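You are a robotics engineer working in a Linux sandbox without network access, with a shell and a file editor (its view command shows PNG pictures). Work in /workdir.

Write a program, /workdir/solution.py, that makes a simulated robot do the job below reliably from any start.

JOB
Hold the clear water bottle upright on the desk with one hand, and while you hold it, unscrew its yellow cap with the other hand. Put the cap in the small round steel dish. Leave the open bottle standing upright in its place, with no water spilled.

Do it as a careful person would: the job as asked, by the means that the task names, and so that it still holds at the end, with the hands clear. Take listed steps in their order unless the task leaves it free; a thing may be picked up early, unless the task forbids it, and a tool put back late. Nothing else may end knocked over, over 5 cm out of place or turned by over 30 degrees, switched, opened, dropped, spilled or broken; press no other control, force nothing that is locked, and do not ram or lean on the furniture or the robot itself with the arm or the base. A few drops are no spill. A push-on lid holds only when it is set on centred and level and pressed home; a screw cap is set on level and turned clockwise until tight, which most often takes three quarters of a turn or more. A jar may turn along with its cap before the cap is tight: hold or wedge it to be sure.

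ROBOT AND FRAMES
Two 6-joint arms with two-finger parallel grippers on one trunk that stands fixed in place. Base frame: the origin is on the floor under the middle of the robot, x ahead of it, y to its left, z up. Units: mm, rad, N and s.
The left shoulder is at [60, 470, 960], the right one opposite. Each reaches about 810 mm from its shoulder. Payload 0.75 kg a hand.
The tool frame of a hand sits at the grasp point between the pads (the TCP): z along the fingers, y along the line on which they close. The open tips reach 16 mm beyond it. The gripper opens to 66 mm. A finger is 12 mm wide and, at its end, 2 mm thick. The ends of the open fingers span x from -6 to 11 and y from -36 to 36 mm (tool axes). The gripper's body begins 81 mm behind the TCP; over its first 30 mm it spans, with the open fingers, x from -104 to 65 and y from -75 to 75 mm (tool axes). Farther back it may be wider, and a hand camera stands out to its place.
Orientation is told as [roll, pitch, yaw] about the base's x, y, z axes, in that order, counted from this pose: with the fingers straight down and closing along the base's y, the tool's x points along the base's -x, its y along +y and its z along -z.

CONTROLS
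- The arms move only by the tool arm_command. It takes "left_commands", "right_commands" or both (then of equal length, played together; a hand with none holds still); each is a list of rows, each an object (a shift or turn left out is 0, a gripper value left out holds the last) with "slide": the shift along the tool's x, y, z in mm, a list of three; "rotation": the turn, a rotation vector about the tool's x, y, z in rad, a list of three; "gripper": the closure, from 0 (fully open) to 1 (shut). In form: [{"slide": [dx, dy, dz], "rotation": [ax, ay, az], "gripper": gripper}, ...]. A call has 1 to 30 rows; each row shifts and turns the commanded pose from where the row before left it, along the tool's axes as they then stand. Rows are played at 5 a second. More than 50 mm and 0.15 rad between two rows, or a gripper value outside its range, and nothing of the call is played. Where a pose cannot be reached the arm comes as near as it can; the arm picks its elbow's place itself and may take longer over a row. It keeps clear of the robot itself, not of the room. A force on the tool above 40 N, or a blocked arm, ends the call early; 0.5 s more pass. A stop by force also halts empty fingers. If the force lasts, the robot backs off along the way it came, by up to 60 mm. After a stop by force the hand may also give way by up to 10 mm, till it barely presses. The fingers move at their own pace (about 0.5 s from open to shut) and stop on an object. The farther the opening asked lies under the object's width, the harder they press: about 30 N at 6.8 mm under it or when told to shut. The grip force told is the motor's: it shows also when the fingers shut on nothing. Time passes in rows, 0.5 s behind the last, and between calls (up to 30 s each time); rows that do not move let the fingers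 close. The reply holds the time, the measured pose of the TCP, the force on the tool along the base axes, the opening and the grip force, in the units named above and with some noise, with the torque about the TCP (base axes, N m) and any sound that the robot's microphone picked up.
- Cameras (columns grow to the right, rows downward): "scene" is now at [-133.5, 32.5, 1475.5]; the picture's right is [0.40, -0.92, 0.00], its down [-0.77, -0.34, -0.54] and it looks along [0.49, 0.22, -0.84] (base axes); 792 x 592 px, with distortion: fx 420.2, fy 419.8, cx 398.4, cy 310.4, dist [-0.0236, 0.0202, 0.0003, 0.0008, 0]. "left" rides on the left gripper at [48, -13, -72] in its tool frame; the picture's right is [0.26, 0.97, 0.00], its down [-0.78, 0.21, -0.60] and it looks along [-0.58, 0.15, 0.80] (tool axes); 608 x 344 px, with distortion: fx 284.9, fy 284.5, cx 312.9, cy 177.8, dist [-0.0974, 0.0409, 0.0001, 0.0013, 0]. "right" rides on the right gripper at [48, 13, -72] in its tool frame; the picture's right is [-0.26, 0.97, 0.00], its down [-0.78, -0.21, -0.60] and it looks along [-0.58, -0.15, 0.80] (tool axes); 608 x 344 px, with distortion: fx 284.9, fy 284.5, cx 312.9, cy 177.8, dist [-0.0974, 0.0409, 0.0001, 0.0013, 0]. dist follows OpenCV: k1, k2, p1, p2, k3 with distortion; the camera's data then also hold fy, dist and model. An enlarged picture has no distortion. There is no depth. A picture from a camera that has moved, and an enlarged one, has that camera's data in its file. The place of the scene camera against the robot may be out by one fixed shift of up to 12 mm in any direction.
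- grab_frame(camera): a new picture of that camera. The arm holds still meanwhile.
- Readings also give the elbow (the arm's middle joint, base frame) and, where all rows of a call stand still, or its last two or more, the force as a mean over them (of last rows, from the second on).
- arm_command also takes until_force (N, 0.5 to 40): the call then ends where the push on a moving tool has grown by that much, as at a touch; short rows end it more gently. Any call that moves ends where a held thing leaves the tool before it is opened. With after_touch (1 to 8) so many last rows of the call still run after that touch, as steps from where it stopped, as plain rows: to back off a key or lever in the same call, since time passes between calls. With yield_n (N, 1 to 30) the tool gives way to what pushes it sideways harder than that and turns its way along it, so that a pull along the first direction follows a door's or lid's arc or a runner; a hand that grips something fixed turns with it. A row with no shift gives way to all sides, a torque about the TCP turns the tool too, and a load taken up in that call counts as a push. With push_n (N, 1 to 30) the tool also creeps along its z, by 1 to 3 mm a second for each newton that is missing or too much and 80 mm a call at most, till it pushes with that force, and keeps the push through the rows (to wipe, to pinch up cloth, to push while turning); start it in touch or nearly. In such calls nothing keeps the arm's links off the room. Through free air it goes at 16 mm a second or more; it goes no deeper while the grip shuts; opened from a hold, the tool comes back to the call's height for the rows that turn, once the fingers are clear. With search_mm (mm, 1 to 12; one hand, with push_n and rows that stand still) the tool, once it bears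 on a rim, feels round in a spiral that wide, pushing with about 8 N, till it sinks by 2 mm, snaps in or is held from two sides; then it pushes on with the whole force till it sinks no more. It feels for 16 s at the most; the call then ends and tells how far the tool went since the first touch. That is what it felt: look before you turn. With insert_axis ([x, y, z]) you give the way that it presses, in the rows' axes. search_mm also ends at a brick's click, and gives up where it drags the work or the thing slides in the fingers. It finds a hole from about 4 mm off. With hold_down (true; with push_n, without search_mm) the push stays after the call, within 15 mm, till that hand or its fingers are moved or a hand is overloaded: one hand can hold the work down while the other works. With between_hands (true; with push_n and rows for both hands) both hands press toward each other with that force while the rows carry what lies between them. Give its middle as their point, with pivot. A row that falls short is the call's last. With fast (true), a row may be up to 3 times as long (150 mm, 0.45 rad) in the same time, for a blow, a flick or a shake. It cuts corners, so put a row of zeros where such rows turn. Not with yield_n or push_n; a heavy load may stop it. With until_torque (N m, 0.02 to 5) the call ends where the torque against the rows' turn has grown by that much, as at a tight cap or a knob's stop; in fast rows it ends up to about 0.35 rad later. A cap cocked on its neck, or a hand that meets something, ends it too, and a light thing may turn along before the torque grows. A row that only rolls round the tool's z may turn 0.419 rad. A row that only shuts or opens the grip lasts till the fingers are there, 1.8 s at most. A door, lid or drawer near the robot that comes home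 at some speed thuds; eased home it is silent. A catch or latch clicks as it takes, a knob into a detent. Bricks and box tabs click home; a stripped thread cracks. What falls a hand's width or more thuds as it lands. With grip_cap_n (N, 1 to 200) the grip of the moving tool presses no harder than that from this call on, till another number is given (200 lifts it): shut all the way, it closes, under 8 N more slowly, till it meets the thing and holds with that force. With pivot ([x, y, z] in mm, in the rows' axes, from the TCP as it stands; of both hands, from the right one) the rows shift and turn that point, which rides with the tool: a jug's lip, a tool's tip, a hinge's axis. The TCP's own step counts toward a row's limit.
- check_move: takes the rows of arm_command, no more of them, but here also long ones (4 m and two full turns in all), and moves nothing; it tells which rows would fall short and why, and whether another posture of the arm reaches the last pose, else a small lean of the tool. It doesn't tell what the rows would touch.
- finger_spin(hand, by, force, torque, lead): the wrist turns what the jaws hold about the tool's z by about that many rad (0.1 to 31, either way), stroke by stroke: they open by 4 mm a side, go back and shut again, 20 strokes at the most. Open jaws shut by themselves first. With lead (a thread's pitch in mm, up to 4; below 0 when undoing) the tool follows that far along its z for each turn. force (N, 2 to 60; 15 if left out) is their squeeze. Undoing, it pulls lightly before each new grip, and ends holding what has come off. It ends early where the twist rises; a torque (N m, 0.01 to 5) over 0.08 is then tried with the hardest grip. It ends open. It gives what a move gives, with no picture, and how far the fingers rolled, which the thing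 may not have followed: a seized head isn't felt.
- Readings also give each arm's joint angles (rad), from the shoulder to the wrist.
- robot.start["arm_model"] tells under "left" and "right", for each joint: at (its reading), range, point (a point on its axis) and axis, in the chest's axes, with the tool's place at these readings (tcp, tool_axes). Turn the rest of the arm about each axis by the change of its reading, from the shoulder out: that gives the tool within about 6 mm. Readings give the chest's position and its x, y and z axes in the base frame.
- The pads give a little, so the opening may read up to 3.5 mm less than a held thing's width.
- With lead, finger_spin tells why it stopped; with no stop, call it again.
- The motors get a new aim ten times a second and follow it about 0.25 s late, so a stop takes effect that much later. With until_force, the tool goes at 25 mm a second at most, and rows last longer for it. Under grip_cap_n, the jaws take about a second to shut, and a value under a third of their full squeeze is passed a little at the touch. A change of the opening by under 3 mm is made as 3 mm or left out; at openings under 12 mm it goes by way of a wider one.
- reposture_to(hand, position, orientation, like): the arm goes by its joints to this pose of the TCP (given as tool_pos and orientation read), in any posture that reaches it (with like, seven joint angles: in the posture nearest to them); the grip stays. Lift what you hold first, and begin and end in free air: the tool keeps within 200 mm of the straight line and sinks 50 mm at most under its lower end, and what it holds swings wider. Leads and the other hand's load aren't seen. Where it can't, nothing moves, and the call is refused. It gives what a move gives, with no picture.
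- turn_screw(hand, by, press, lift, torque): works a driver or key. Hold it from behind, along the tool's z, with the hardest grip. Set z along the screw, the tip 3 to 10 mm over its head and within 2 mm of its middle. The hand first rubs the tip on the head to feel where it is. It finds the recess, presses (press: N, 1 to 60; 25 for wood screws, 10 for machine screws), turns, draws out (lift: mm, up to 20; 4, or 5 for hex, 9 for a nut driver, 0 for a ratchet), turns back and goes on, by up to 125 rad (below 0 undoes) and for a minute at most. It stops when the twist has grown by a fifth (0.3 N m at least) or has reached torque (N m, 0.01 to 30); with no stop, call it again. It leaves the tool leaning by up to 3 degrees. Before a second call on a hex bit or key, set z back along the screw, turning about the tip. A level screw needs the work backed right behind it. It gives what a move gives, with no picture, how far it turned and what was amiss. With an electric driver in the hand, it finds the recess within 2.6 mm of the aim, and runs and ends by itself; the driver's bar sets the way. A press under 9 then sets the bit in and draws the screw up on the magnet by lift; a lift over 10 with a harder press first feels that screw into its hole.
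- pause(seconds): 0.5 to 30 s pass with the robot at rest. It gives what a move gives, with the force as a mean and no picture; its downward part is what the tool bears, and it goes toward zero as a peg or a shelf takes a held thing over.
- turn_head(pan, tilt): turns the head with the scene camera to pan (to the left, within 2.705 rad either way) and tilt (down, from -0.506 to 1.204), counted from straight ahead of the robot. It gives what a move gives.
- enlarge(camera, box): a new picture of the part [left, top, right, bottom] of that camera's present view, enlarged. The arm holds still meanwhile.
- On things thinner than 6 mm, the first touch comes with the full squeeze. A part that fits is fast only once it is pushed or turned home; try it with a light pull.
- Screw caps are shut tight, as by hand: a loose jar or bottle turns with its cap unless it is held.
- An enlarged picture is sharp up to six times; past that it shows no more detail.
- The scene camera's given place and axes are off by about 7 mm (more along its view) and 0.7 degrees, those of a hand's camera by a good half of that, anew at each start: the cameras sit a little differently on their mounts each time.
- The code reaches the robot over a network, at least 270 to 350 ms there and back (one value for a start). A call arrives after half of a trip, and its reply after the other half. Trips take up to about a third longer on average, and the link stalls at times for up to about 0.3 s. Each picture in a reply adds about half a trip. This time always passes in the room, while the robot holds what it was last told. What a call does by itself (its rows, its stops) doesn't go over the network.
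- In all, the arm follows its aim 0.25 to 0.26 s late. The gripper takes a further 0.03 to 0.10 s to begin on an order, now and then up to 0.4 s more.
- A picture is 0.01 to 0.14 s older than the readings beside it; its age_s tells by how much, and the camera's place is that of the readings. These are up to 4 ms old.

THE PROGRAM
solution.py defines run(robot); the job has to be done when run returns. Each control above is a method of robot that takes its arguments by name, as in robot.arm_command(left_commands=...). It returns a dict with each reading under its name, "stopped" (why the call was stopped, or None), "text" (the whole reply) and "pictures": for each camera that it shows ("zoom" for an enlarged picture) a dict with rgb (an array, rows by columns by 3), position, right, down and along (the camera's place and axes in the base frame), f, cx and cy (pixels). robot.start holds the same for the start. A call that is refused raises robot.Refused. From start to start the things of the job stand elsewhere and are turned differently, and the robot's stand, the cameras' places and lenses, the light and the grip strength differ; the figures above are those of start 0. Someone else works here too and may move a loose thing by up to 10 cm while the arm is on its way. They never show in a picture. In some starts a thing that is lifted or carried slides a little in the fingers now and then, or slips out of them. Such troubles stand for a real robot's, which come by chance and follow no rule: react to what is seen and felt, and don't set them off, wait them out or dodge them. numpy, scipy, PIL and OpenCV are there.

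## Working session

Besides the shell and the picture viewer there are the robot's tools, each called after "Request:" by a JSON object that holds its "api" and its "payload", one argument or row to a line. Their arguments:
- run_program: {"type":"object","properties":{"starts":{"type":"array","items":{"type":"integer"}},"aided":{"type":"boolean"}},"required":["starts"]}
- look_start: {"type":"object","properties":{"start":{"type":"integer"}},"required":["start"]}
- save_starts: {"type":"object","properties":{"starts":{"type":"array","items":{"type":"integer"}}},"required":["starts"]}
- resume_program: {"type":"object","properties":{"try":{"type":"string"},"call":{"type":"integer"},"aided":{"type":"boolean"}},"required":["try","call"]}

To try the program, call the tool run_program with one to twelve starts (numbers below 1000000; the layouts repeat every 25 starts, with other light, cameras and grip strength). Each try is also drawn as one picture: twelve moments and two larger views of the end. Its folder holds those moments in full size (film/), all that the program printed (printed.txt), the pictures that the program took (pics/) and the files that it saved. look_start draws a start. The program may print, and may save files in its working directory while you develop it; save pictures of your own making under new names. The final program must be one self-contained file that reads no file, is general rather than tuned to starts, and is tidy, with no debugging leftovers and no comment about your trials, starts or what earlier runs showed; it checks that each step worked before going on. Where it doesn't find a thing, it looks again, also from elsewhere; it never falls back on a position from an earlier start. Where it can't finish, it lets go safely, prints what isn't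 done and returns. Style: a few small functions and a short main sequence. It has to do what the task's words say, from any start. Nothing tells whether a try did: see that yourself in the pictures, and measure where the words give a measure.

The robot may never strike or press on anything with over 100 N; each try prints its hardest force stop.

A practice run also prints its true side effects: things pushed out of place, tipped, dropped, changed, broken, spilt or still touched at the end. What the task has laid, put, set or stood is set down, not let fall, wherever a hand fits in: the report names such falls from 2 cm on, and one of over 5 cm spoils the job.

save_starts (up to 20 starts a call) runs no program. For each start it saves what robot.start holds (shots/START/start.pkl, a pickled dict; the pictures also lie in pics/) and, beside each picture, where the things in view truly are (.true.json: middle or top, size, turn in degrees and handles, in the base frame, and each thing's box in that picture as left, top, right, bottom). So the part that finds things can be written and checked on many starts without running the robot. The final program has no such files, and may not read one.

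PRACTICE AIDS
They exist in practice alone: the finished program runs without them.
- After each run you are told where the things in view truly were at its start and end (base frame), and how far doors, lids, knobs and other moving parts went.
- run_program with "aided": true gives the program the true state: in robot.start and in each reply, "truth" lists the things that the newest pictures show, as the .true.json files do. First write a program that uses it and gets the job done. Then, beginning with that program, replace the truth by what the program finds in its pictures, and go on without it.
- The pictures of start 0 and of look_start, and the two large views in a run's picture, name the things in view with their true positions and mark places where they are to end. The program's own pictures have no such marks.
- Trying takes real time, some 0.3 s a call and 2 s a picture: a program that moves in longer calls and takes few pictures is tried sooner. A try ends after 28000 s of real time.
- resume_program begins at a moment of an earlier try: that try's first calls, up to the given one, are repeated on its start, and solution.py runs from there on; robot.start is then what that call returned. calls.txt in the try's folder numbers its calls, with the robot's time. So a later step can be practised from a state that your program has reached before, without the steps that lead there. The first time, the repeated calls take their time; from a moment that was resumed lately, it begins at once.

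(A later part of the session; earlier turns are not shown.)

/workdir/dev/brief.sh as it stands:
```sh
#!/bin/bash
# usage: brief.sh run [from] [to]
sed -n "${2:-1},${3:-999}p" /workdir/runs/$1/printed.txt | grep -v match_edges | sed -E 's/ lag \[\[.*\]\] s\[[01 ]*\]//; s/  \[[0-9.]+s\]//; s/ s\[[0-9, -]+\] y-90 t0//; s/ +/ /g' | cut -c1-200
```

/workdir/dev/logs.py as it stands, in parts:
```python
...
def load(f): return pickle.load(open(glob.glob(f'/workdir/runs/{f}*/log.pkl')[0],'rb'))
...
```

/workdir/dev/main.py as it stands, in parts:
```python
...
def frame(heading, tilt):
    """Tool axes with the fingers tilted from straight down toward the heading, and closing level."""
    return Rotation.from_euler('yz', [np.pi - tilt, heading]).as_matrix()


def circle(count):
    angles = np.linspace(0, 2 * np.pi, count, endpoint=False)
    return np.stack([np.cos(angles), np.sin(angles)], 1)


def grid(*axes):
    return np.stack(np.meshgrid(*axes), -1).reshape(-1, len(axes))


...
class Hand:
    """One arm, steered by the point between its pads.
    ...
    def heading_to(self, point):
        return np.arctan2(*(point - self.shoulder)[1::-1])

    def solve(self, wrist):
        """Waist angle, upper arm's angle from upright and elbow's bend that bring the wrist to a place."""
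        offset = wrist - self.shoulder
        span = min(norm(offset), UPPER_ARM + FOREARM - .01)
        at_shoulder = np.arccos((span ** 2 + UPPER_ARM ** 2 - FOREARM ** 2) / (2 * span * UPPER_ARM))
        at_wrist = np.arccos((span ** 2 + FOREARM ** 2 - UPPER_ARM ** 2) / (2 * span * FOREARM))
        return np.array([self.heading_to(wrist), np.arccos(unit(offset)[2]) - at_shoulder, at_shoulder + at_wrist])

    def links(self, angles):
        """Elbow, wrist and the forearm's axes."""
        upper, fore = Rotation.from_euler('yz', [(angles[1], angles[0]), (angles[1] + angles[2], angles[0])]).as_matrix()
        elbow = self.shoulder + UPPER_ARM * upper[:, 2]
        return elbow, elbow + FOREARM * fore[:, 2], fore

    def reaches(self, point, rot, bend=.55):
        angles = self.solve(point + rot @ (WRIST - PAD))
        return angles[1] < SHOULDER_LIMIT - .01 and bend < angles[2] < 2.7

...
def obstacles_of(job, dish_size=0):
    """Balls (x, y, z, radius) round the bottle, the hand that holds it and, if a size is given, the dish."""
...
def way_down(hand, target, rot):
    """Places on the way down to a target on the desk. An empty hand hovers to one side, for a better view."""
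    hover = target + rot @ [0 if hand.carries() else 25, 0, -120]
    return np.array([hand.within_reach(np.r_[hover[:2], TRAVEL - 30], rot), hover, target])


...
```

```bash
cd /workdir && ls runs | tail -30; dev/brief.sh 018_start100 | head -120
```

```text
014_start13
014_start22
014_start3
014_start4
014_start9
015_start3
016_start1
016_start10
016_start11
016_start12
016_start14
016_start22
016_start3
016_start7
017_start1
017_start10
017_start15
017_start16
017_start19
017_start20
017_start21
017_start24
018_start100
018_start117
018_start118
018_start123
018_start133
018_start134
018_start140
018_start19
start w[367, 83, 856] y75 t0 l[367, 83, 960] y75 t0
#1 t=3 l swing [ 290. 400. 1130.] rot(z=-17,t=0) err [ 4.6 -3.1 -5.4] F[10.7, -5.4, 8.2] Tz 0.01 w66.0
#2 t=4 r move [ 277.4 -55.6 1090. ] rot(z=0,t=1) err [ 0.3 -1.9 7.4] F[-2.3, -1.1, -11.0] Tz -0.05 w66.0
#3 t=6 r swing [ 290. -400. 1130.] rot(z=17,t=0) err [ 3.3 1.9 -4.8] F[11.7, 4.0, 11.1] Tz -0.04 w66.0
#5 PIC scene w[367, 83, 856] y75 t0 l[367, 83, 960] y75 t0
 find_dish -> [ 473.2 -177.7 752. ]
#7 PIC scene w[367, 83, 856] y75 t0 l[367, 83, 960] y75 t0
 spot_bottle -> [352.9 81.8 966. ]
#8 t=14 l swing [ 247.9 220.9 1076. ] rot(z=-53,t=81) err [ 1.8 -1. -6.7] F[8.2, -9.6, 3.3] Tz -0.01 w66.0
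#9 t=17 l move [273.5 187. 956. ] rot(z=-53,t=81) err [-0.4 -0.5 4.7] F[-6.8, 6.2, 7.8] Tz 0.12 w66.0
#10 PIC left w[367, 83, 856] y75 t0 l[367, 83, 960] y75 t0
 find_cap -> Cap([385.7 94.4 948. ], ax[3.4 3.7], 0.27)
#11 t=20 l move [375.8 180.2 938. ] rot(z=-83,t=83) err [2.4 0.2 0.8] F[-10.8, 1.8, 5.5] Tz 0.28 w66.0
#12 PIC left w[367, 83, 856] y75 t0 l[367, 83, 960] y75 t0
 find_cap -> Cap([399.8 83.1 962. ], ax[5.6 1.2], 0.23)
#13 t=23 l move [394.8 124.5 952. ] rot(z=-83,t=83) err [-1.9 -1.2 0.4] F[-9.4, 6.2, 3.7] Tz -0.3 w66.0
#14 PIC left w[367, 83, 856] y75 t0 l[367, 83, 960] y75 t0
 find_cap -> Cap([394.7 85.8 964.5], ax[6.2 1.1], 0.28)
#15 t=25 l move [393.9 92.7 954.5] rot(z=-83,t=83) err [-1.3 0.2 -1.3] F[-9.0, 7.7, 2.4] Tz -0.22 w66.0
#16 PIC left w[367, 83, 856] y75 t0 l[367, 83, 960] y75 t0
 find_cap -> Cap([392.7 86.9 964.9], ax[5.5 1.8], 0.23)
#17 t=27 l move [395.3 64.2 954.9] rot(z=-83,t=83) err [-0.5 0.2 2.5] F[-9.8, 9.1, 3.9] Tz -0.34 w66.0
#18 t=28 l move [395.3 64.2 954.9] rot(z=-83,t=83) err [-0.2 -0.4 0.8] F[-9.2, 7.1, 4.6] Tz -0.25 w66.0
#19 PIC left w[367, 83, 856] y75 t0 l[367, 83, 960] y75 t0
 find_cap -> Cap([391.8 87.1 966.8], ax[10. 4.], 0.46)
 close_in -> [391.8 87.1 966.8]
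#20 t=31 l move [394.5 64.4 931.8] rot(z=-83,t=83) err [-0.7 -0.2 -2. ] F[2.0, -1.3, 5.6] Tz 0.12 w66.0
#21 t=32 l move [394.5 64.4 931.8] rot(z=-83,t=83) err [ 0.9 0. -0.6] F[-3.4, 1.1, -4.8] Tz -0.01 w66.0
#22 t=36 l move [394.5 64.4 850.8] rot(z=-83,t=83) err [1.6 0.1 0.8] F[-9.2, 6.1, 10.4] Tz 0.06 w66.0
#23 left grip (0,) {'force': 20} -> w=52.8 F=17.5 at [396. 64. 851.7]
 hold_bottle -> right
#24 t=42 r move [ 392.5 36.1 1070.4] rot(z=94,t=37) err [ 2.7 -0.6 2.9] F[-19.9, -23.0, -12.6] Tz -0.13 w66.0
#25 t=44 r move [ 394.3 47.9 1018.5] rot(z=94,t=37) err [-1.2 -1.3 1.7] F[4.7, 5.1, 8.2] Tz 0.18 w66.0
#26 PIC right w[371, 83, 857] y76 t2 l[374, 83, 960] y76 t2
 find_cap -> Cap([375.9 81.9 953. ], ax[-4.8 -0.3], 0.32)
#27 right grip (56,) {} -> w=56.0 F=0.0 at [ 392.4 47.2 1018. ]
#28 t=48 r move [373.5 78.7 971. ] rot(z=97,t=32) err [-0. -1.4 -0.3] F[-19.3, -26.5, -8.4] Tz -0.13 w56.0
#29 t=50 r move [375.9 81.9 949.3] rot(z=97,t=32) err [-1.3 -1.5 -0.4] F[4.6, 4.7, 6.0] Tz 0.15 w56.0
#30 t=51 r move [375.9 81.9 949.3] rot(z=97,t=32) err [ 1. 0.1 -1.4] F[-19.2, -25.9, -5.9] Tz -0.16 w56.0
#31 PIC right w[371, 83, 857] y76 t1 l[374, 82, 960] y76 t1
 find_cap -> Cap([370.8 85.4 957.1], ax[-3.3 -8.6], 0.29)
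#32 t=53 r move [371. 86. 953.5] rot(z=97,t=40) err [ 0.1 -0.1 -15.5] F[18.1, 24.1, 1.2] Tz 0.21 w56.0
#33 t=54 r move [371. 86. 953.5] rot(z=97,t=40) err [ -0.6 0.6 -10. ] F[12.6, 17.0, -1.5] Tz 0.19 w56.0
#34 t=56 r move [371. 86. 953.5] rot(z=97,t=40) err [-0.8 0.7 -3.5] F[14.1, 18.8, -0.7] Tz 0.18 w56.0
#35 t=57 r move [371. 86. 953.5] rot(z=97,t=40) err [-0.4 0.2 -1.3] F[14.9, 19.7, -1.1] Tz 0.14 w56.0
#36 PIC right w[371, 82, 857] y76 t1 l[374, 82, 960] y76 t1
 find_cap -> Cap([368.6 86.9 957.4], ax[-1.9 -3.3], 0.18)
#37 t=59 r move [368.8 87.1 953.7] rot(z=97,t=35) err [-0. 1.1 -0.3] F[-14.2, -19.8, -3.4] Tz -0.03 w56.0
#38 PIC right w[371, 82, 857] y76 t1 l[374, 82, 960] y76 t1
 find_cap -> Cap([370.8 85.9 958.3], ax[-1.2 -4.8], 0.20)
#39 t=61 r move [370.9 86.2 954.6] rot(z=97,t=36) err [ 0.1 -0.7 -2.3] F[19.4, 25.5, 2.8] Tz 0.18 w56.0
#40 t=62 r move [370.9 86.2 954.6] rot(z=97,t=36) err [ 0.2 -0.3 1.5] F[11.0, 13.0, -2.6] Tz 0.21 w56.0
#41 PIC right w[371, 82, 857] y76 t1 l[374, 82, 960] y76 t1
 find_cap -> Cap([370.6 86. 957.3], ax[-2.5 -6.1], 0.23)
#42 t=64 r move [370.7 86.3 953.7] rot(z=97,t=37) err [ 0.2 -0.5 -1.1] F[19.8, 24.7, 2.5] Tz 0.15 w56.0
#43 PIC right w[372, 82, 857] y76 t1 l[374, 82, 960] y76 t1
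 find_cap -> Cap([369.9 86. 957.6], ax[-1.1 -3.3], 0.20)
#44 t=68 r move [370. 86.2 953.9] rot(z=23,t=34) err [-3.3 1.4 1.3] F[-10.1, -27.9, -6.2] Tz 0.19 w56.0
#45 t=70 r move [370. 86.2 953.9] rot(z=23,t=34) err [-1.8 1.1 0.8] F[-9.5, -21.7, -2.8] Tz -0.04 w56.0
#46 t=71 r move [370. 86.2 953.9] rot(z=23,t=34) err [-0.1 1.4 -1.1] F[-10.5, -26.0, -5.7] Tz 0.18 w56.0
#47 PIC right w[372, 82, 857] y76 t1 l[374, 82, 960] y76 t1
 find_cap -> Cap([371.8 90.1 970. ], ax[-4.4 3.3], 0.10)
#48 t=73 r move [372. 89.8 966.3] rot(z=23,t=35) err [-0.5 1.5 -1.6] F[-11.8, -34.3, -6.9] Tz 0.22 w56.0
#49 !! arm_command stopped=stopped in row 2 (right hand): the force on the tool passed its limit at 40 N (the readings are from after the stop); the commanded pose is now the measured one []
#50 t=76 r move [372. 89.8 966.3] rot(z=23,t=35) err [ 0.4 -0.5 3.1] F[-4.1, -11.9, -3.7] Tz -0.13 w56.0
#51 t=77 r move [372. 89.8 966.3] rot(z=23,t=35) err [ 0.2 -0.3 3.4] F[-1.9, -7.5, -2.3] Tz -0.18 w56.0
#52 t=78 r move [372. 89.8 966.3] rot(z=23,t=35) err [-0.7 -0. 1.6] F[6.7, 15.6, 5.7] Tz 0.05 w56.0
#53 PIC right w[371, 82, 857] y76 t1 l[374, 82, 960] y76 t1
 find_cap -> Cap([372.7 87.9 971.9], ax[-3.2 3.5], 0.16)
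#54 t=80 r move [372.9 87.7 968.3] rot(z=23,t=33) err [ 1.4 -0. 3.5] F[-10.6, -26.7, -8.3] Tz 0.13 w56.0
#55 t=81 r move [372.9 87.7 968.3] rot(z=23,t=33) err [-1.4 -0.5 -0.2] F[5.8, 14.8, 7.1] Tz -0.16 w56.0
#56 PIC right w[371, 82, 857] y76 t1 l[373, 82, 960] y76 t1
 find_cap -> Cap([373. 87.5 971.1], ax[-3.4 3.1], 0.11)
#57 right grip (0,) {} -> w=30.5 F=25.1 at [370.9 86.9 967.6]
#58 t=88 r move [370.9 85.8 953.5] rot(z=97,t=37) err [ 0.6 -0.7 1.4] F[-20.3, -25.2, -2.3] Tz -0.27 w30.5 CONTACT
#59 right grip (56,) {} -> w=55.5 F=0.1 at [372.8 85.6 956.9]
#60 t=93 r move [373.3 87.3 966.6] rot(z=23,t=34) err [-0.6 2. 8. ] F[-12.8, -33.2, -7.8] Tz 0.23 w55.5
#61 t=94 r move [373.3 87.3 966.6] rot(z=23,t=34) err [ 0.6 -1.1 2.7] F[2.8, 5.2, 5.2] Tz 0.08 w55.5
#62 t=96 r move [373.3 87.3 966.6] rot(z=23,t=34) err [0.5 0.6 2.3] F[4.8, 13.3, 7.6] Tz -0.24 w55.5
#63 t=97 r move [373.3 87.3 966.6] rot(z=23,t=34) err [-0.2 -2.7 -7.3] F[6.2, 15.4, 6.8] Tz -0.17 w55.5
#64 t=98 r move [373.3 87.3 966.6] rot(z=23,t=34) err [ 1.7 3.2 15.9] F[-2.1, -5.6, -9.0] Tz 0.13 w55.5
#65 !! arm_command stopped=stopped in row 2 (right hand): the force on the tool passed its limit at 40 N (the readings are from after the stop); the commanded pose is now the measured one []
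#66 t=101 r move [373.3 87.3 966.6] rot(z=23,t=34) err [-1. 0.2 4.7] F[-0.8, -3.7, 2.4] Tz 0.13 w55.5
#67 t=102 r move [373.3 87.3 966.6] rot(z=23,t=34) err [ 1.6 -1.2 4.2] F[-9.5, -22.4, -3.7] Tz -0.13 w55.5
#68 t=103 r move [373.3 87.3 966.6] rot(z=23,t=34) err [ 0.9 -0.4 2.2] F[-11.2, -32.3, -6.3] Tz 0.02 w55.5
#69 PIC right w[372, 83, 857] y76 t1 l[373, 82, 961] y148 t1
 find_cap -> Cap([373.4 87.2 971.8], ax[-3.4 3.1], 0.16)
#70 right grip (0,) {} -> w=30.5 F=24.8 at [374.1 88. 969.2]
#71 t=110 r move [370.9 85.8 953.5] rot(z=97,t=37) err [ 0.2 -1.5 3.8] F[-18.1, -22.3, 0.2] Tz -0.25 w30.5 CONTACT
#72 right grip (56,) {} -> w=56.5 F=0.2 at [371.2 84.8 955.9]
#73 t=115 r move [373.7 86.9 966.5] rot(z=23,t=34) err [ 0.1 -1.2 0.5] F[-11.4, -32.3, -7.6] Tz 0.22 w56.5
#74 PIC right w[373, 84, 858] y78 t4 l[374, 77, 963] y-138 t4
 find_cap -> Cap([371.7 82.6 974.3], ax[-3.4 3.1], 0.36)
#75 t=117 r move [372.1 82.4 969. ] rot(z=23,t=34) err [-0.7 -0.9 9.7] F[14.1, 35.0, 6.6] Tz -0.14 w56.5
#76 t=118 r move [372.1 82.4 969. ] rot(z=23,t=34) err [-0.7 -0.3 -1. ] F[-9.6, -24.8, -4.0] Tz -0.2 w56.5
#77 PIC right w[373, 84, 858] y78 t4 l[374, 77, 963] y-138 t4
 find_cap -> Cap([371.7 82.5 974.3], ax[-3.4 3. ], 0.39)
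#78 right grip (0,) {} -> w=30.8 F=25.2 at [372.8 84. 967.7]
#79 t=124 r move [370.9 85.8 953.5] rot(z=97,t=37) err [ 2.4 -2.1 1.4] F[-18.5, -24.0, -0.8] Tz -0.23 w30.5 CONTACT
#80 right grip (56,) {} -> w=55.5 F=0.1 at [374.1 85.6 954.4]
#81 t=130 r move [372.1 82.1 968.1] rot(z=23,t=34) err [0.2 1.4 1.3] F[-11.2, -32.4, -6.7] Tz 0.22 w55.5
#82 PIC right w[373, 85, 858] y78 t4 l[374, 77, 964] y-65 t4
 find_cap -> Cap([371.9 82.5 975. ], ax[-3.4 3. ], 0.39)
#83 right grip (0,) {} -> w=30.8 F=25.2 at [372.5 83.8 970. ]
#84 t=136 r move [370.9 85.8 953.5] rot(z=97,t=37) err [ 1.5 -2.2 3.8] F[-15.8, -20.0, 0.3] Tz -0.19 w30.8 CONTACT
#85 PIC right w[375, 86, 858] y78 t4 l[378, 80, 965] y8 t7
 yellow_length -> 38.40
#87 PIC right w[374, 85, 858] y78 t3 l[379, 79, 983] y8 t7
 yellow_length -> 56.03
 comes_off -> True
#88 t=140 r move [373.6 82.8 990. ] rot(z=97,t=37) err [ 2.9 -1.8 7.1] F[-2.3, -1.7, -9.6] Tz -0.17 w30.8
#89 t=142 r move [ 374.7 78.7 1030. ] rot(z=97,t=37) err [ 0.7 -0.1 -1.6] F[-18.8, -23.7, -10.4] Tz -0.1 w30.8
 unscrew -> None
#90 t=145 r move [ 390.7 -84.3 1029.2] rot(z=49,t=0) err [ 2.8 -0.1 -1.3] F[-12.7, -14.1, -7.7] Tz 0.03 w30.5
#91 t=147 r move [ 453.7 -191.5 1030. ] rot(z=35,t=11) err [-1.7 -2. 6.2] F[19.2, 13.7, 7.2] Tz -0.06 w30.5
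#92 t=150 r move [ 453.7 -191.5 881.6] rot(z=35,t=11) err [ 2.2 0.7 -1.5] F[3.6, 2.0, 6.3] Tz 0.01 w30.5
FORCED DROP at [ 456. -190.8 880.1] move 5
#93 !! arm_command stopped=None ['heard: thud']
#93 right grip (42,) {} -> w=42.5 F=0.0 at [ 454.7 -189.9 878.1]
#94 right grip (0,) {} -> w=0.0 F=19.0 at [ 454.9 -190.5 877.9]
```

```bash
cd /workdir && dev/brief.sh 018_start134 | head -60
```

```text
start w[474, 197, 856] y173 t0 l[474, 197, 960] y173 t0
#1 t=3 l move [ 395.9 355.7 1090. ] rot(z=-0,t=1) err [ 1.4 -0.2 3.3] F[-4.9, 1.1, -7.4] Tz 0.03 w66.0
#2 t=4 l swing [ 290. 400. 1130.] rot(z=-17,t=0) err [ 5.3 -2. -4.7] F[9.8, -3.8, 6.7] Tz 0.06 w66.0
#3 t=6 r move [ 263.2 -53.6 1090. ] rot(z=0,t=2) err [-2.7 -5.7 4.7] F[0.1, 1.4, -5.7] Tz -0.04 w66.0
#4 t=8 r swing [ 290. -400. 1130.] rot(z=17,t=0) err [ 3.9 1.9 -4.9] F[10.6, 3.9, 9.1] Tz -0.03 w66.0
#6 PIC scene w[474, 197, 856] y173 t0 l[474, 197, 960] y173 t0
 find_dish -> [ 467.1 -138.8 752. ]
#8 PIC scene w[474, 197, 856] y173 t0 l[474, 197, 960] y173 t0
 spot_bottle -> [451.4 181.5 966. ]
#9 t=16 r swing [ 344.5 3.5 1076. ] rot(z=59,t=81) err [ 1.7 -1.1 -2. ] F[0.6, 0.9, 7.3] Tz 0.0 w66.0
#10 t=19 r move [366.4 40. 956. ] rot(z=59,t=81) err [1.4 0.1 2.8] F[-6.1, -10.6, 5.2] Tz -0.03 w66.0
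#11 PIC right w[474, 197, 856] y173 t0 l[474, 197, 960] y173 t0
 find_cap -> Cap([487.3 210.9 973.8], ax[-3.1 2.3], 0.44)
 close_in -> None
#12 t=22 r move [ 367.7 40. 1090. ] rot(z=59,t=81) err [ 2.9 1.1 -5.8] F[0.0, 1.6, -8.9] Tz -0.02 w66.0
#13 t=25 r swing [ 290. -400. 1130.] rot(z=17,t=0) err [ 3.4 1.8 -9.8] F[2.0, 2.0, -7.6] Tz -0.02 w66.0
#15 PIC scene w[474, 197, 856] y173 t0 l[474, 197, 960] y173 t0
 spot_bottle -> [452.5 183. 966. ]
#16 t=30 r swing [ 345.6 5.1 1076. ] rot(z=59,t=81) err [ 1.6 -1.1 -2.7] F[0.7, 1.7, 6.8] Tz -0.05 w66.0
#17 t=33 r move [367.5 41.5 956. ] rot(z=59,t=81) err [-0.9 -0.6 -0.5] F[-5.8, -11.6, 5.2] Tz 0.0 w66.0
#18 PIC right w[474, 197, 856] y173 t0 l[474, 197, 960] y173 t0
 find_cap -> Cap([485.2 206.7 973.5], ax[-2. 1.3], 0.27)
#19 t=36 r move [429.5 118. 963.5] rot(z=58,t=81) err [-1.4 1.7 -2. ] F[-9.4, -15.2, 3.1] Tz 0.04 w66.0
#20 PIC right w[474, 197, 856] y173 t0 l[474, 197, 960] y173 t0
 find_cap -> Cap([478.7 199.3 970.6], ax[-2.4 -0.8], 0.19)
#21 t=39 r move [450.3 154. 960.6] rot(z=58,t=81) err [ 0.1 -0.5 -1.9] F[-13.2, -17.8, 3.3] Tz -0.05 w66.0
#22 PIC right w[474, 197, 856] y173 t0 l[474, 197, 960] y173 t0
 find_cap -> Cap([476.6 197.4 970.1], ax[-2.3 -1. ], 0.12)
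#23 t=41 r move [466.7 181.5 960.1] rot(z=58,t=81) err [ 0.5 1.3 -2.1] F[-14.4, -24.0, 3.4] Tz -0.06 w66.0
#24 PIC right w[474, 197, 856] y173 t0 l[474, 197, 960] y173 t0
 find_cap -> Cap([475.7 196.4 969.6], ax[-2.2 -3.2], 0.17)
#25 t=43 r move [481.4 205.7 959.6] rot(z=58,t=81) err [-1.3 1.5 -0.9] F[-16.6, -28.7, 1.5] Tz 0.04 w66.0
#26 t=44 r move [481.4 205.7 959.6] rot(z=58,t=81) err [-0.9 -0.3 -9.8] F[9.6, 18.5, -2.1] Tz 0.04 w66.0
#27 t=46 r move [481.4 205.7 959.6] rot(z=58,t=81) err [ 0.5 -0.2 -4.1] F[1.2, 3.1, -3.2] Tz -0.03 w66.0
#28 t=47 r move [481.4 205.7 959.6] rot(z=58,t=81) err [-0.4 -0.4 -8.5] F[12.2, 25.0, -4.1] Tz 0.03 w66.0
#29 t=48 r move [481.4 205.7 959.6] rot(z=58,t=81) err [-1.3 -0.3 -7.7] F[1.8, 2.7, -5.2] Tz -0.01 w66.0
#30 t=50 r move [481.4 205.7 959.6] rot(z=58,t=81) err [-0.3 -0.1 -3.3] F[17.5, 32.0, -5.4] Tz -0.01 w66.0
#31 t=51 r move [481.4 205.7 959.6] rot(z=58,t=81) err [ 0.6 -0. -2. ] F[-1.1, -4.0, -7.4] Tz 0.02 w66.0
#32 t=52 r move [481.4 205.7 959.6] rot(z=58,t=81) err [ 0.1 -0.6 -5.5] F[13.5, 32.6, -7.0] Tz 0.0 w66.0
#33 PIC right w[474, 197, 856] y173 t0 l[474, 197, 960] y173 t0
 find_cap -> Cap([475.9 196.3 969.2], ax[-1.6 -3.1], 0.14)
 close_in -> [475.9 196.3 969.2]
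#34 t=54 r move [481.6 205.6 934.2] rot(z=58,t=81) err [-0.6 1.5 -0.6] F[-15.7, -26.5, 4.1] Tz 0.02 w66.0
#35 t=56 r move [481.6 205.6 915.2] rot(z=58,t=81) err [-0.5 0.5 -3.8] F[3.8, 7.9, 4.3] Tz 0.03 w66.0
#36 right grip (0,) {'force': 20} -> w=45.0 F=21.5 at [480.6 206.3 911.5]
 hold_bottle -> left
#37 t=62 l move [ 454.3 210.4 1089.2] rot(z=50,t=0) err [-1.3 1.2 -0.6] F[-18.4, 11.9, -13.2] Tz -0.07 w66.0
#38 t=64 l move [ 475.9 196.3 1034.2] rot(z=50,t=0) err [-2.7 -0.3 -1.2] F[0.3, 0.1, 5.6] Tz -0.01 w66.0
#39 PIC left w[475, 197, 857] y173 t0 l[475, 197, 960] y173 t0
 find_cap -> Cap([477.5 206.4 963.3], ax[ 3.5 -1.8], 0.21)
#40 left grip (56,) {} -> w=56.1 F=0.1 at [ 473. 196. 1031.9]
#41 t=68 l move [477.5 206.4 981.3] rot(z=51,t=0) err [-1.3 -0.2 -7.8] F[19.6, -12.4, 4.9] Tz 0.01 w56.1
#42 t=69 l move [477.5 206.4 981.3] rot(z=51,t=0) err [ 1.4 0.4 -1.4] F[7.0, -4.2, -2.9] Tz 0.02 w56.1
#43 t=70 l move [477.5 206.4 958.3] rot(z=51,t=0) err [0.1 0.5 1.2] F[17.3, -10.4, 3.2] Tz -0.01 w56.1
#44 PIC left w[475, 197, 856] y173 t0 l[475, 197, 960] y173 t0
 find_cap -> Cap([478.6 201.8 961.2], ax[ 3.7 -2.1], 0.16)
#45 t=72 l move [478.3 201.9 956.3] rot(z=51,t=4) err [ 2.1 -0.3 -0.1] F[-18.4, 11.5, -5.2] Tz -0.03 w56.1
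#46 t=74 l move [478.3 201.9 956.3] rot(z=51,t=4) err [-0.6 0.6 -3.2] F[14.3, -8.3, -0.9] Tz -0.05 w56.1
#47 t=75 l move [478.3 201.9 956.3] rot(z=51,t=4) err [ 1.2 -1.4 0.3] F[-1.2, 0.5, -8.1] Tz -0.01 w56.1
#48 PIC left w[476, 196, 857] y173 t0 l[476, 196, 960] y173 t0
```

```bash
cd /workdir && ls runs/018_start100 runs/018_start140/pics | head -40; cat dev/logs.py; cat dev/view.py; cat /tmp/p2.py; python3 -c "
import json,glob
d=json.load(open(sorted(glob.glob('shots/0/pics/*scene*.true.json'))[0]))
print(json.dumps(d)[:2500])"
```

```text
runs/018_start100:
calls.txt
film
film.png
log.pkl
pics
printed.txt
solution.py

runs/018_start140/pics:
000_left.json
000_left.png
000_right.json
000_right.png
000_scene.json
000_scene.png
006_scene.json
006_scene.png
008_scene.json
008_scene.png
012_left.json
012_left.png
014_left.json
014_left.png
017_left.json
017_left.png
019_left.json
019_left.png
021_left.json
021_left.png
033_right.json
033_right.png
039_right.json
039_right.png
049_right.json
049_right.png
053_right.json
053_right.png
055_right.json
055_right.png
import sys,pickle,cv2,numpy as np,glob,json
sys.path.insert(0,'/workdir/dev')
import main as M
from view import mosaic
np.set_printoptions(precision=1,suppress=True,linewidth=220)
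def load(f): return pickle.load(open(glob.glob(f'/workdir/runs/{f}*/log.pkl')[0],'rb'))
def calls(f,name): return [(a,r) for n,a,r in load(f) if n=='fn:'+name]
def outl(p,sc=1):
    im=cv2.resize(p['rgb'][...,::-1].copy(),None,fx=sc,fy=sc,interpolation=cv2.INTER_CUBIC)
    for o in M.yellow_outlines(p): cv2.polylines(im,[((o+.5)*sc).astype(np.int32)],True,(255,0,255),1)
    return im
import cv2,numpy as np
def mosaic(ims,cols,path,size=None):
    if size: ims=[cv2.resize(i,size,interpolation=cv2.INTER_AREA) for i in ims]
    h=max(i.shape[0] for i in ims); w=max(i.shape[1] for i in ims)
    rows=-(-len(ims)//cols)
    M=np.zeros((rows*h,cols*w,3),np.uint8)
    for k,i in enumerate(ims): M[k//cols*h:k//cols*h+i.shape[0],k%cols*w:k%cols*w+i.shape[1]]=i if i.ndim==3 else i[...,None]
    cv2.imwrite(path,M)
if __name__=='__main__':
    import sys
    cols=int(sys.argv[1]); sc=float(sys.argv[2])
    ims=[]
    for f in sys.argv[3:]:
        i=cv2.imread(f); i=cv2.resize(i,None,fx=sc,fy=sc,interpolation=cv2.INTER_AREA)
        cv2.putText(i,'/'.join(f.split('/')[-3::2]),(3,14),0,0.5,(0,255,255),1); ims.append(i)
    mosaic(ims,cols,'/tmp/a.png')
from logs import *
import re
from types import SimpleNamespace as NS
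def H(side):
    h=M.Hand.__new__(M.Hand); h.side=side; h.shoulder=np.array([60,470.*side,960]); h.held=None; h.width=30; return h
l,r=H(1),H(-1)
for i in range(25):
    T={t['name']:t for t in json.load(open(f'shots/{i}/pics/000_scene.true.json'))['things']}
    for c in ('left','right'):
        for t in json.load(open(f'shots/{i}/pics/000_{c}.true.json'))['things']: T.setdefault(t['name'],t)
    top=np.r_[T['water bottle']['centre'][:2],966.]; 
    if 'steel screw dish' not in T: print(i,'no dish'); continue
    dish=np.r_[T['steel screw dish']['centre'][:2],752.]
    a,b=M.apart(top,l.shoulder),M.apart(top,r.shoulder)
    ho,t=(l,r) if b<max(a,685) and a>465 else (r,l)
    hold=M.plan_hold(ho,t,top); st=M.plan_strokes(t,top)
    job=NS(bottle=top,holder=None,dish=dish)
    if t is r:
        ho.rot=hold.rot; ho.point=top-hold.drop*M.UP+hold.depth*hold.rot[:,2]*[1,1,0]; job.holder=ho
    r.held=(0,0); cs=[]
    for d in ((0,0),(25,0),(-25,0),(0,25),(0,-25)):
        cs.append(M.best_frame(r,dish+np.r_[d,12],M.obstacles_of(job))[0])
    print(i,top[:2],dish[:2],'lr'[t is r],f'{st[0]:.2f}/{st[1]:.2f} drop {hold.drop:.0f}',np.array(cs))
{"time_s": 0.0, "things": [{"name": "water bottle", "centre": [367.0, 83.0, 856.0], "size": [64.0, 64.0, 213.0], "yaw": 75.0, "tilt": 0, "foot_top_z": [750.0, 963.0], "box": [457, 240, 501, 320]}, {"name": "lid", "centre": [367.0, 83.0, 960.0], "size": [32.0, 32.0, 13.0], "yaw": 75.0, "tilt": 0, "foot_top_z": [953.0, 966.0], "box": [481, 230, 502, 249]}, {"name": "steel screw dish", "centre": [480.0, -180.0, 760.0], "size": [80.0, 76.0, 20.0], "yaw": -90.0, "tilt": 0, "foot_top_z": [750.0, 770.0], "box": [594, 290, 635, 323]}]}
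```

View /workdir/start0/pics/000_scene.png

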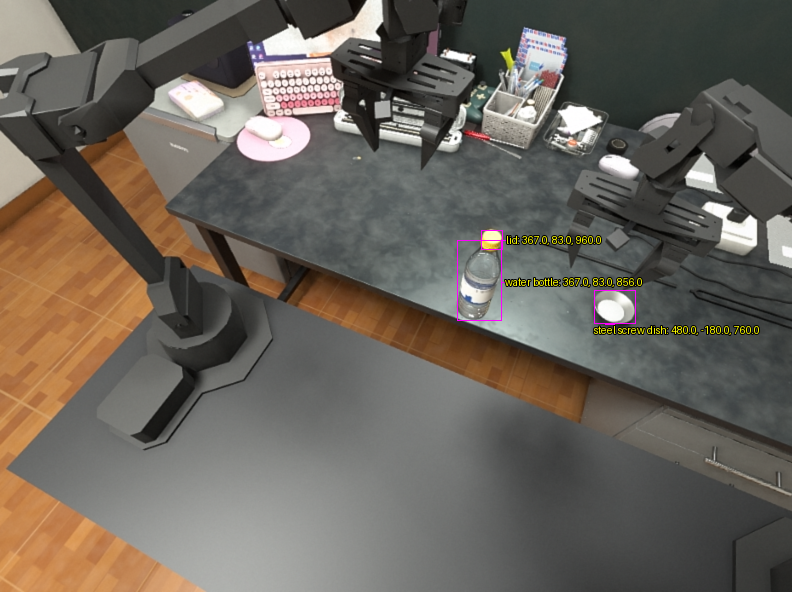

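```bash
cd /workdir && dev/brief.sh 018_start19 | grep -n -A40 FORCED | cut -c1-170 | head -50; dev/brief.sh 018_start140 | grep -A30 FORCED | cut -c1-170; ls runs/018_start19/film; dev/py dev/view.py 2 1 $(ls runs/018_start19/pics/*scene.png | tail -1) $(ls runs/018_start140/pics/*scene.png | tail -1)
```

```text
91:FORCED DROP at [ 430. 102. 1032.4] move 2
92-#71 !! arm_command stopped=None ['heard: thud']
93-#71 right grip (42,) {} -> w=41.4 F=0.1 at [ 430.2 101.5 1036.7]
94-#72 right grip (0,) {} -> w=0.0 F=22.8 at [ 431.3 101.7 1037.6]
95- unscrew -> None
96-#73 t=126 r move [ 416. 86.9 1090. ] rot(z=98,t=63) err [ 0.6 -0.7 1.9] F[24.2, 23.1, 5.5] Tz -0.21 w0.0
97-#74 t=128 r swing [ 290. -400. 1130.] rot(z=17,t=0) err [ 5. 3.9 -4.8] F[11.1, 4.2, 7.4] Tz 0.05 w0.0
98-#75 left grip (66.0,) {} -> w=65.9 F=0.1 at [421.5 81.4 842.5]
99-#76 t=134 l move [421.5 81.4 951. ] rot(z=-80,t=83) err [-0.1 -0.6 -4.5] F[0.8, 0.6, -9.1] Tz -0.27 w65.9
100-#77 t=136 l move [406.2 168.8 977.3] rot(z=-80,t=83) err [ 0.2 -0.1 -1.8] F[11.4, -4.8, -6.6] Tz 0.38 w65.9
101-#78 t=138 l move [ 406.3 168.7 1090. ] rot(z=-80,t=83) err [-1.1 -0.1 1.9] F[0.8, 0.2, -8.9] Tz -0.29 w65.9
102-#79 t=143 l swing [ 290. 400. 1130.] rot(z=-17,t=0) err [ 2.3 -0.6 -8.7] F[0.2, -1.5, -7.4] Tz 0.08 w65.9
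103-#81 PIC scene w[417, 112, 856] y-127 t0
104- find_dish -> None
105- is_in_dish -> False
106- spot_loose_cap -> ([461.3 82.2 758. ], False)
107-#82 left grip (52,) {} -> w=51.8 F=0.1 at [ 291.2 399.7 1123.5]
108-Setback: the left hand has no clear way down to the desk.
109-#83 left grip (66.0,) {} -> w=65.9 F=0.1 at [ 291.4 400. 1123.8]
110-#84 right grip (66.0,) {} -> w=65.9 F=0.0 at [ 293. -398.9 1124.3]
111-#86 PIC scene w[417, 112, 856] y-127 t0
112- find_dish -> [ 466.9 -170.2 752. ]
113-#88 PIC scene w[417, 112, 856] y-127 t0
114- find_dish -> None
115- is_in_dish -> False
116- spot_loose_cap -> ([461.3 82.2 758. ], False)
117-#89 left grip (52,) {} -> w=51.8 F=0.1 at [ 291.5 399.7 1123.9]
118-Setback: the left hand has no clear way down to the desk.
119-#90 left grip (66.0,) {} -> w=65.9 F=0.1 at [ 291.6 399.9 1123.9]
120-#91 right grip (66.0,) {} -> w=65.9 F=0.1 at [ 292.4 -399.1 1124. ]
121-#93 PIC scene w[417, 112, 856] y-127 t0
122- find_dish -> [ 466.9 -170.2 752. ]
123-#95 PIC scene w[417, 112, 856] y-127 t0
124- find_dish -> None
125- is_in_dish -> False
126- spot_loose_cap -> ([461.3 82.2 758. ], False)
127-#96 left grip (52,) {} -> w=51.8 F=0.1 at [ 291.6 399.9 1124.2]
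128-Setback: the left hand has no clear way down to the desk.
129-#97 left grip (66.0,) {} -> w=65.9 F=0.1 at [ 291.5 399.8 1124.1]
130-#98 right grip (66.0,) {} -> w=65.9 F=0.1 at [ 292.1 -399.3 1124.5]
131-Not done: the cap or the bottle isn't seen in its place.
FORCED DROP at [ 459.7 -234.5 1032.1] move 4
#70 !! arm_command stopped=None ['heard: thud']
#70 right grip (42,) {} -> w=42.3 F=0.1 at [ 459.3 -234.3 1033.5]
#71 right grip (0,) {} -> w=0.0 F=23.7 at [ 459.1 -234.4 1033.5]
#72 t=128 r move [ 460. -232.2 869.3] rot(z=63,t=29) err [-1.3 1.7 1.2] F[3.0, 0.0, 6.6] Tz 0.25 w0.0
#73 PIC right w[438, -79, 857] y79 t0 l[393, -75, 766] y13 t90 s[480, -179, 760] y-91 t0
 find_dish -> [ 479.6 -181.1 746. ]
#74 t=131 r move [ 462.1 -215.2 816.2] rot(z=63,t=29) err [-0.5 1.2 1.9] F[-9.9, -6.6, 5.5] Tz 0.23 w0.0
#75 PIC right w[438, -79, 857] y79 t0 s[480, -179, 760] y-91 t0 l[393, -75, 766] y13 t90
 find_dish -> [ 478.6 -177.1 746. ]
 put_in_dish -> False
#76 t=135 r move [ 461.6 -214. 1090. ] rot(z=63,t=29) err [ 0.4 0.8 -1.2] F[-14.5, -6.3, -8.9] Tz -0.09 w0.0
#77 t=137 r swing [ 290. -400. 1130.] rot(z=17,t=0) err [ 5.2 3.2 -6. ] F[11.0, 5.3, 8.4] Tz 0.01 w0.0
#78 left grip (66.0,) {} -> w=66.0 F=0.0 at [460.5 -93.4 854.1]
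#79 t=142 l move [460.5 -93.4 951. ] rot(z=-69,t=83) err [ -1.4 -0.6 -10.8] F[-0.3, 1.8, -8.4] Tz -0.19 w66.0
#80 t=144 l move [460.5 -93.4 951. ] rot(z=-69,t=83) err [-0.9 -0.9 -6.9] F[-2.7, 3.1, -8.4] Tz -0.15 w66.0
#81 t=146 l move [426.8 -11.2 974.9] rot(z=-69,t=83) err [ 0.9 -0.7 2. ] F[11.3, -14.1, -6.0] Tz 0.27 w66.0
#82 t=148 l move [ 427.7 -11.9 1090. ] rot(z=-69,t=83) err [-0.7 1.1 1.1] F[-1.1, 1.8, -9.2] Tz -0.26 w66.0
#83 t=152 l swing [ 290. 400. 1130.] rot(z=-17,t=0) err [ 2.9 -1.1 -9.6] F[1.1, -2.2, -9.4] Tz 0.04 w66.0
#85 PIC scene w[439, -79, 856] y79 t0
 find_dish -> None
 is_in_dish -> False
 spot_loose_cap -> ([404.6 -79.4 758. ], False)
#86 left grip (52,) {} -> w=52.0 F=0.0 at [ 292. 399. 1122.1]
Setback: the left hand has no clear way down to the desk.
#87 left grip (66.0,) {} -> w=66.0 F=0.1 at [ 292. 399. 1122.6]
#88 right grip (66.0,) {} -> w=65.8 F=0.1 at [ 292.5 -399.6 1124.1]
#90 PIC scene w[439, -79, 856] y79 t0
 find_dish -> [ 486.8 -180.3 752. ]
#92 PIC scene w[439, -79, 856] y79 t0
 find_dish -> None
00_0s.png
01_10s.png
02_23s.png
03_44s.png
04_60s.png
05_79s.png
06_91s.png
07_108s.png
08_130s.png
09_152s.png
10_155s.png
11_170s.png
```

View /tmp/a.png

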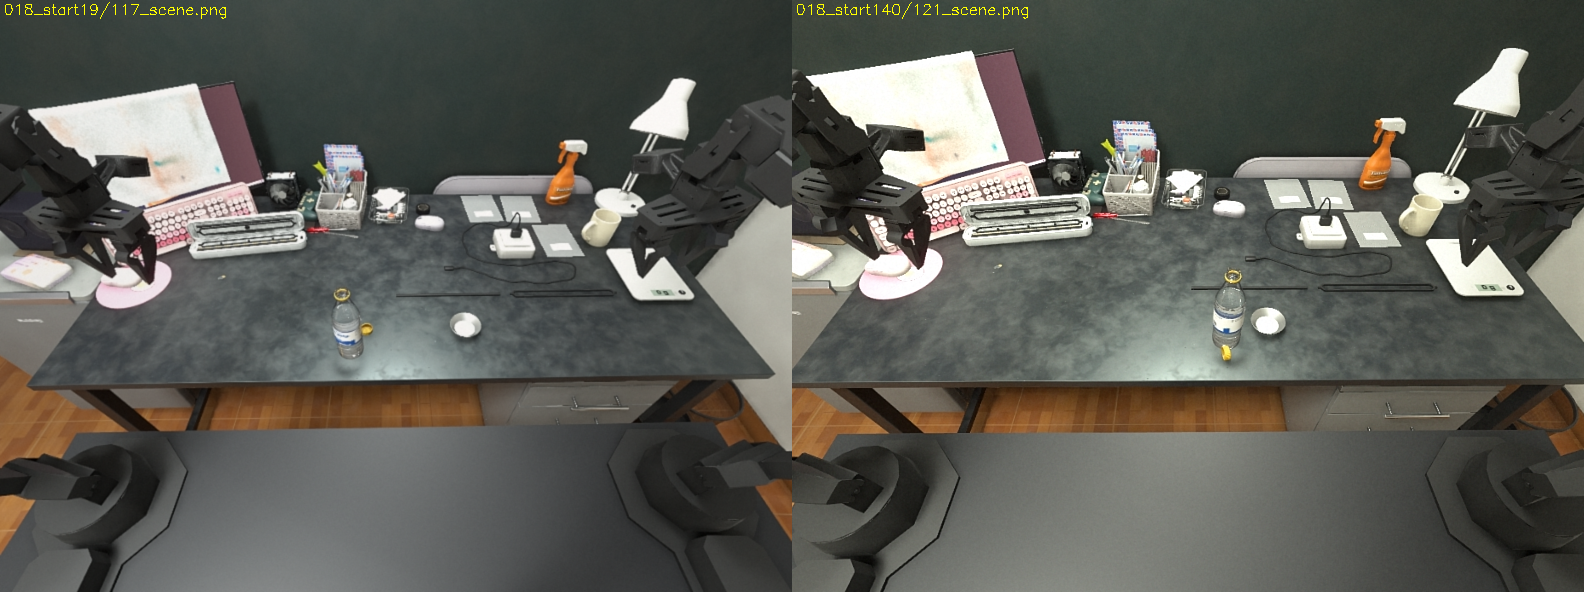

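```bash
cd /workdir && cp dev/main.py dev/main_v15.py && cat > /tmp/p3.py <<'E'
from logs import *
from types import SimpleNamespace as NS
from numpy.linalg import norm
def H(side):
    h=M.Hand.__new__(M.Hand); h.side=side; h.shoulder=np.array([60,470.*side,960]); h.held=None; h.width=30; return h
l,r=H(1),H(-1)
def best(hand,target,obstacles,T,K,bend=.55):
    out=-99
    for turn,tilt in M.grid(T,K):
        rot=M.frame(hand.heading_to(target)+turn,tilt)
        way=M.way_down(hand,target,rot)
        forearm=hand.links(hand.solve(target+rot@(M.WRIST-M.PAD)))[2]
        if hand.reaches(way[1],rot,bend) and hand.reaches(way[2],rot,bend) and forearm[:,0]@rot[:,2]>.25:
            balls=np.concatenate([hand.balls(p,rot) for p in (*np.linspace(*way[:2],4),way[1:].mean(0),way[2])])
            out=max(out,(norm(balls[:,None,:3]-obstacles[:,:3],axis=2)-balls[:,None,3]-obstacles[:,3]).min())
    return out
s=pickle.load(open('shots/0/start.pkl','rb')); print(np.array(s['arm_model']['left']['range']).tolist())
for b in ((417,112),(439,-79),(367,83),(474,197)):
    job=NS(bottle=np.r_[b,966.],holder=None,dish=np.array([480,-180,752.]))
    ob=M.obstacles_of(job)
    for d in (45,70,100):
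        for name,T,K in (('old',np.linspace(-1.5,1.5,13),np.linspace(-.6,.6,13)),('new',np.linspace(-1.6,1.6,13),np.linspace(-.75,.75,11))):
            print(b,d,name,[int(max(best(h,np.r_[np.array(b)+d*c,758.],ob,T,K) for h in (l,r))) for c in M.circle(8)])
E
time dev/py /tmp/p3.py
```

```text
[[-3.05433, 3.05433], [-1.81514, 1.22173], [0.0, 0.0], [0.03491, 3.10669], [-3.05433, 3.05433], [-1.8326, 2.19911], [-3.05433, 3.05433]]
(417, 112) 45 old [-9, -3, -10, -16, -10, -3, -9, -16]
(417, 112) 45 new [-11, 9, 6, -15, 6, 9, 9, -10]
(417, 112) 70 old [6, 21, 13, 4, 13, 21, 12, 6]
(417, 112) 70 new [7, 31, 30, 5, 30, 31, 29, 17]
(417, 112) 100 old [21, 51, 43, 30, 43, 51, 41, 31]
(417, 112) 100 new [27, 58, 60, 31, 60, 58, 59, 45]
(439, -79) 45 old [-18, -14, -12, -12, -9, -14, -10, -12]
(439, -79) 45 new [-15, -4, 9, 7, 7, -15, 6, 8]
(439, -79) 70 old [-2, 9, 12, 12, 13, 4, 12, 12]
(439, -79) 70 new [-6, 16, 31, 24, 34, 9, 29, 25]
(439, -79) 100 old [9, 38, 42, 41, 43, 31, 42, 41]
(439, -79) 100 new [18, 43, 60, 51, 62, 31, 59, 52]
(367, 83) 45 old [-6, -3, -12, -15, -6, -3, -12, -12]
(367, 83) 45 new [-9, 10, 3, -12, 9, 7, 5, 4]
(367, 83) 70 old [14, 21, 12, 8, 16, 21, 12, 11]
(367, 83) 70 new [12, 34, 27, 10, 33, 28, 28, 26]
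(367, 83) 100 old [27, 51, 41, 36, 46, 50, 41, 40]
(367, 83) 100 new [37, 61, 56, 37, 62, 55, 50, 53]
(474, 197) 45 old [-14, -3, -5, -15, -12, -3, -5, -21]
(474, 197) 45 new [-16, 5, 9, -9, 1, 9, -3, -21]
(474, 197) 70 old [0, 20, 18, 9, 11, 21, 16, -23]
(474, 197) 70 new [5, 26, 33, 12, 24, 34, 14, -17]
(474, 197) 100 old [12, 50, 48, 38, 41, 51, 38, -6]
(474, 197) 100 new [20, 50, 60, 41, 53, 63, 53, -13]
real	0m11.839s
user	0m11.857s
sys	0m0.070s
```

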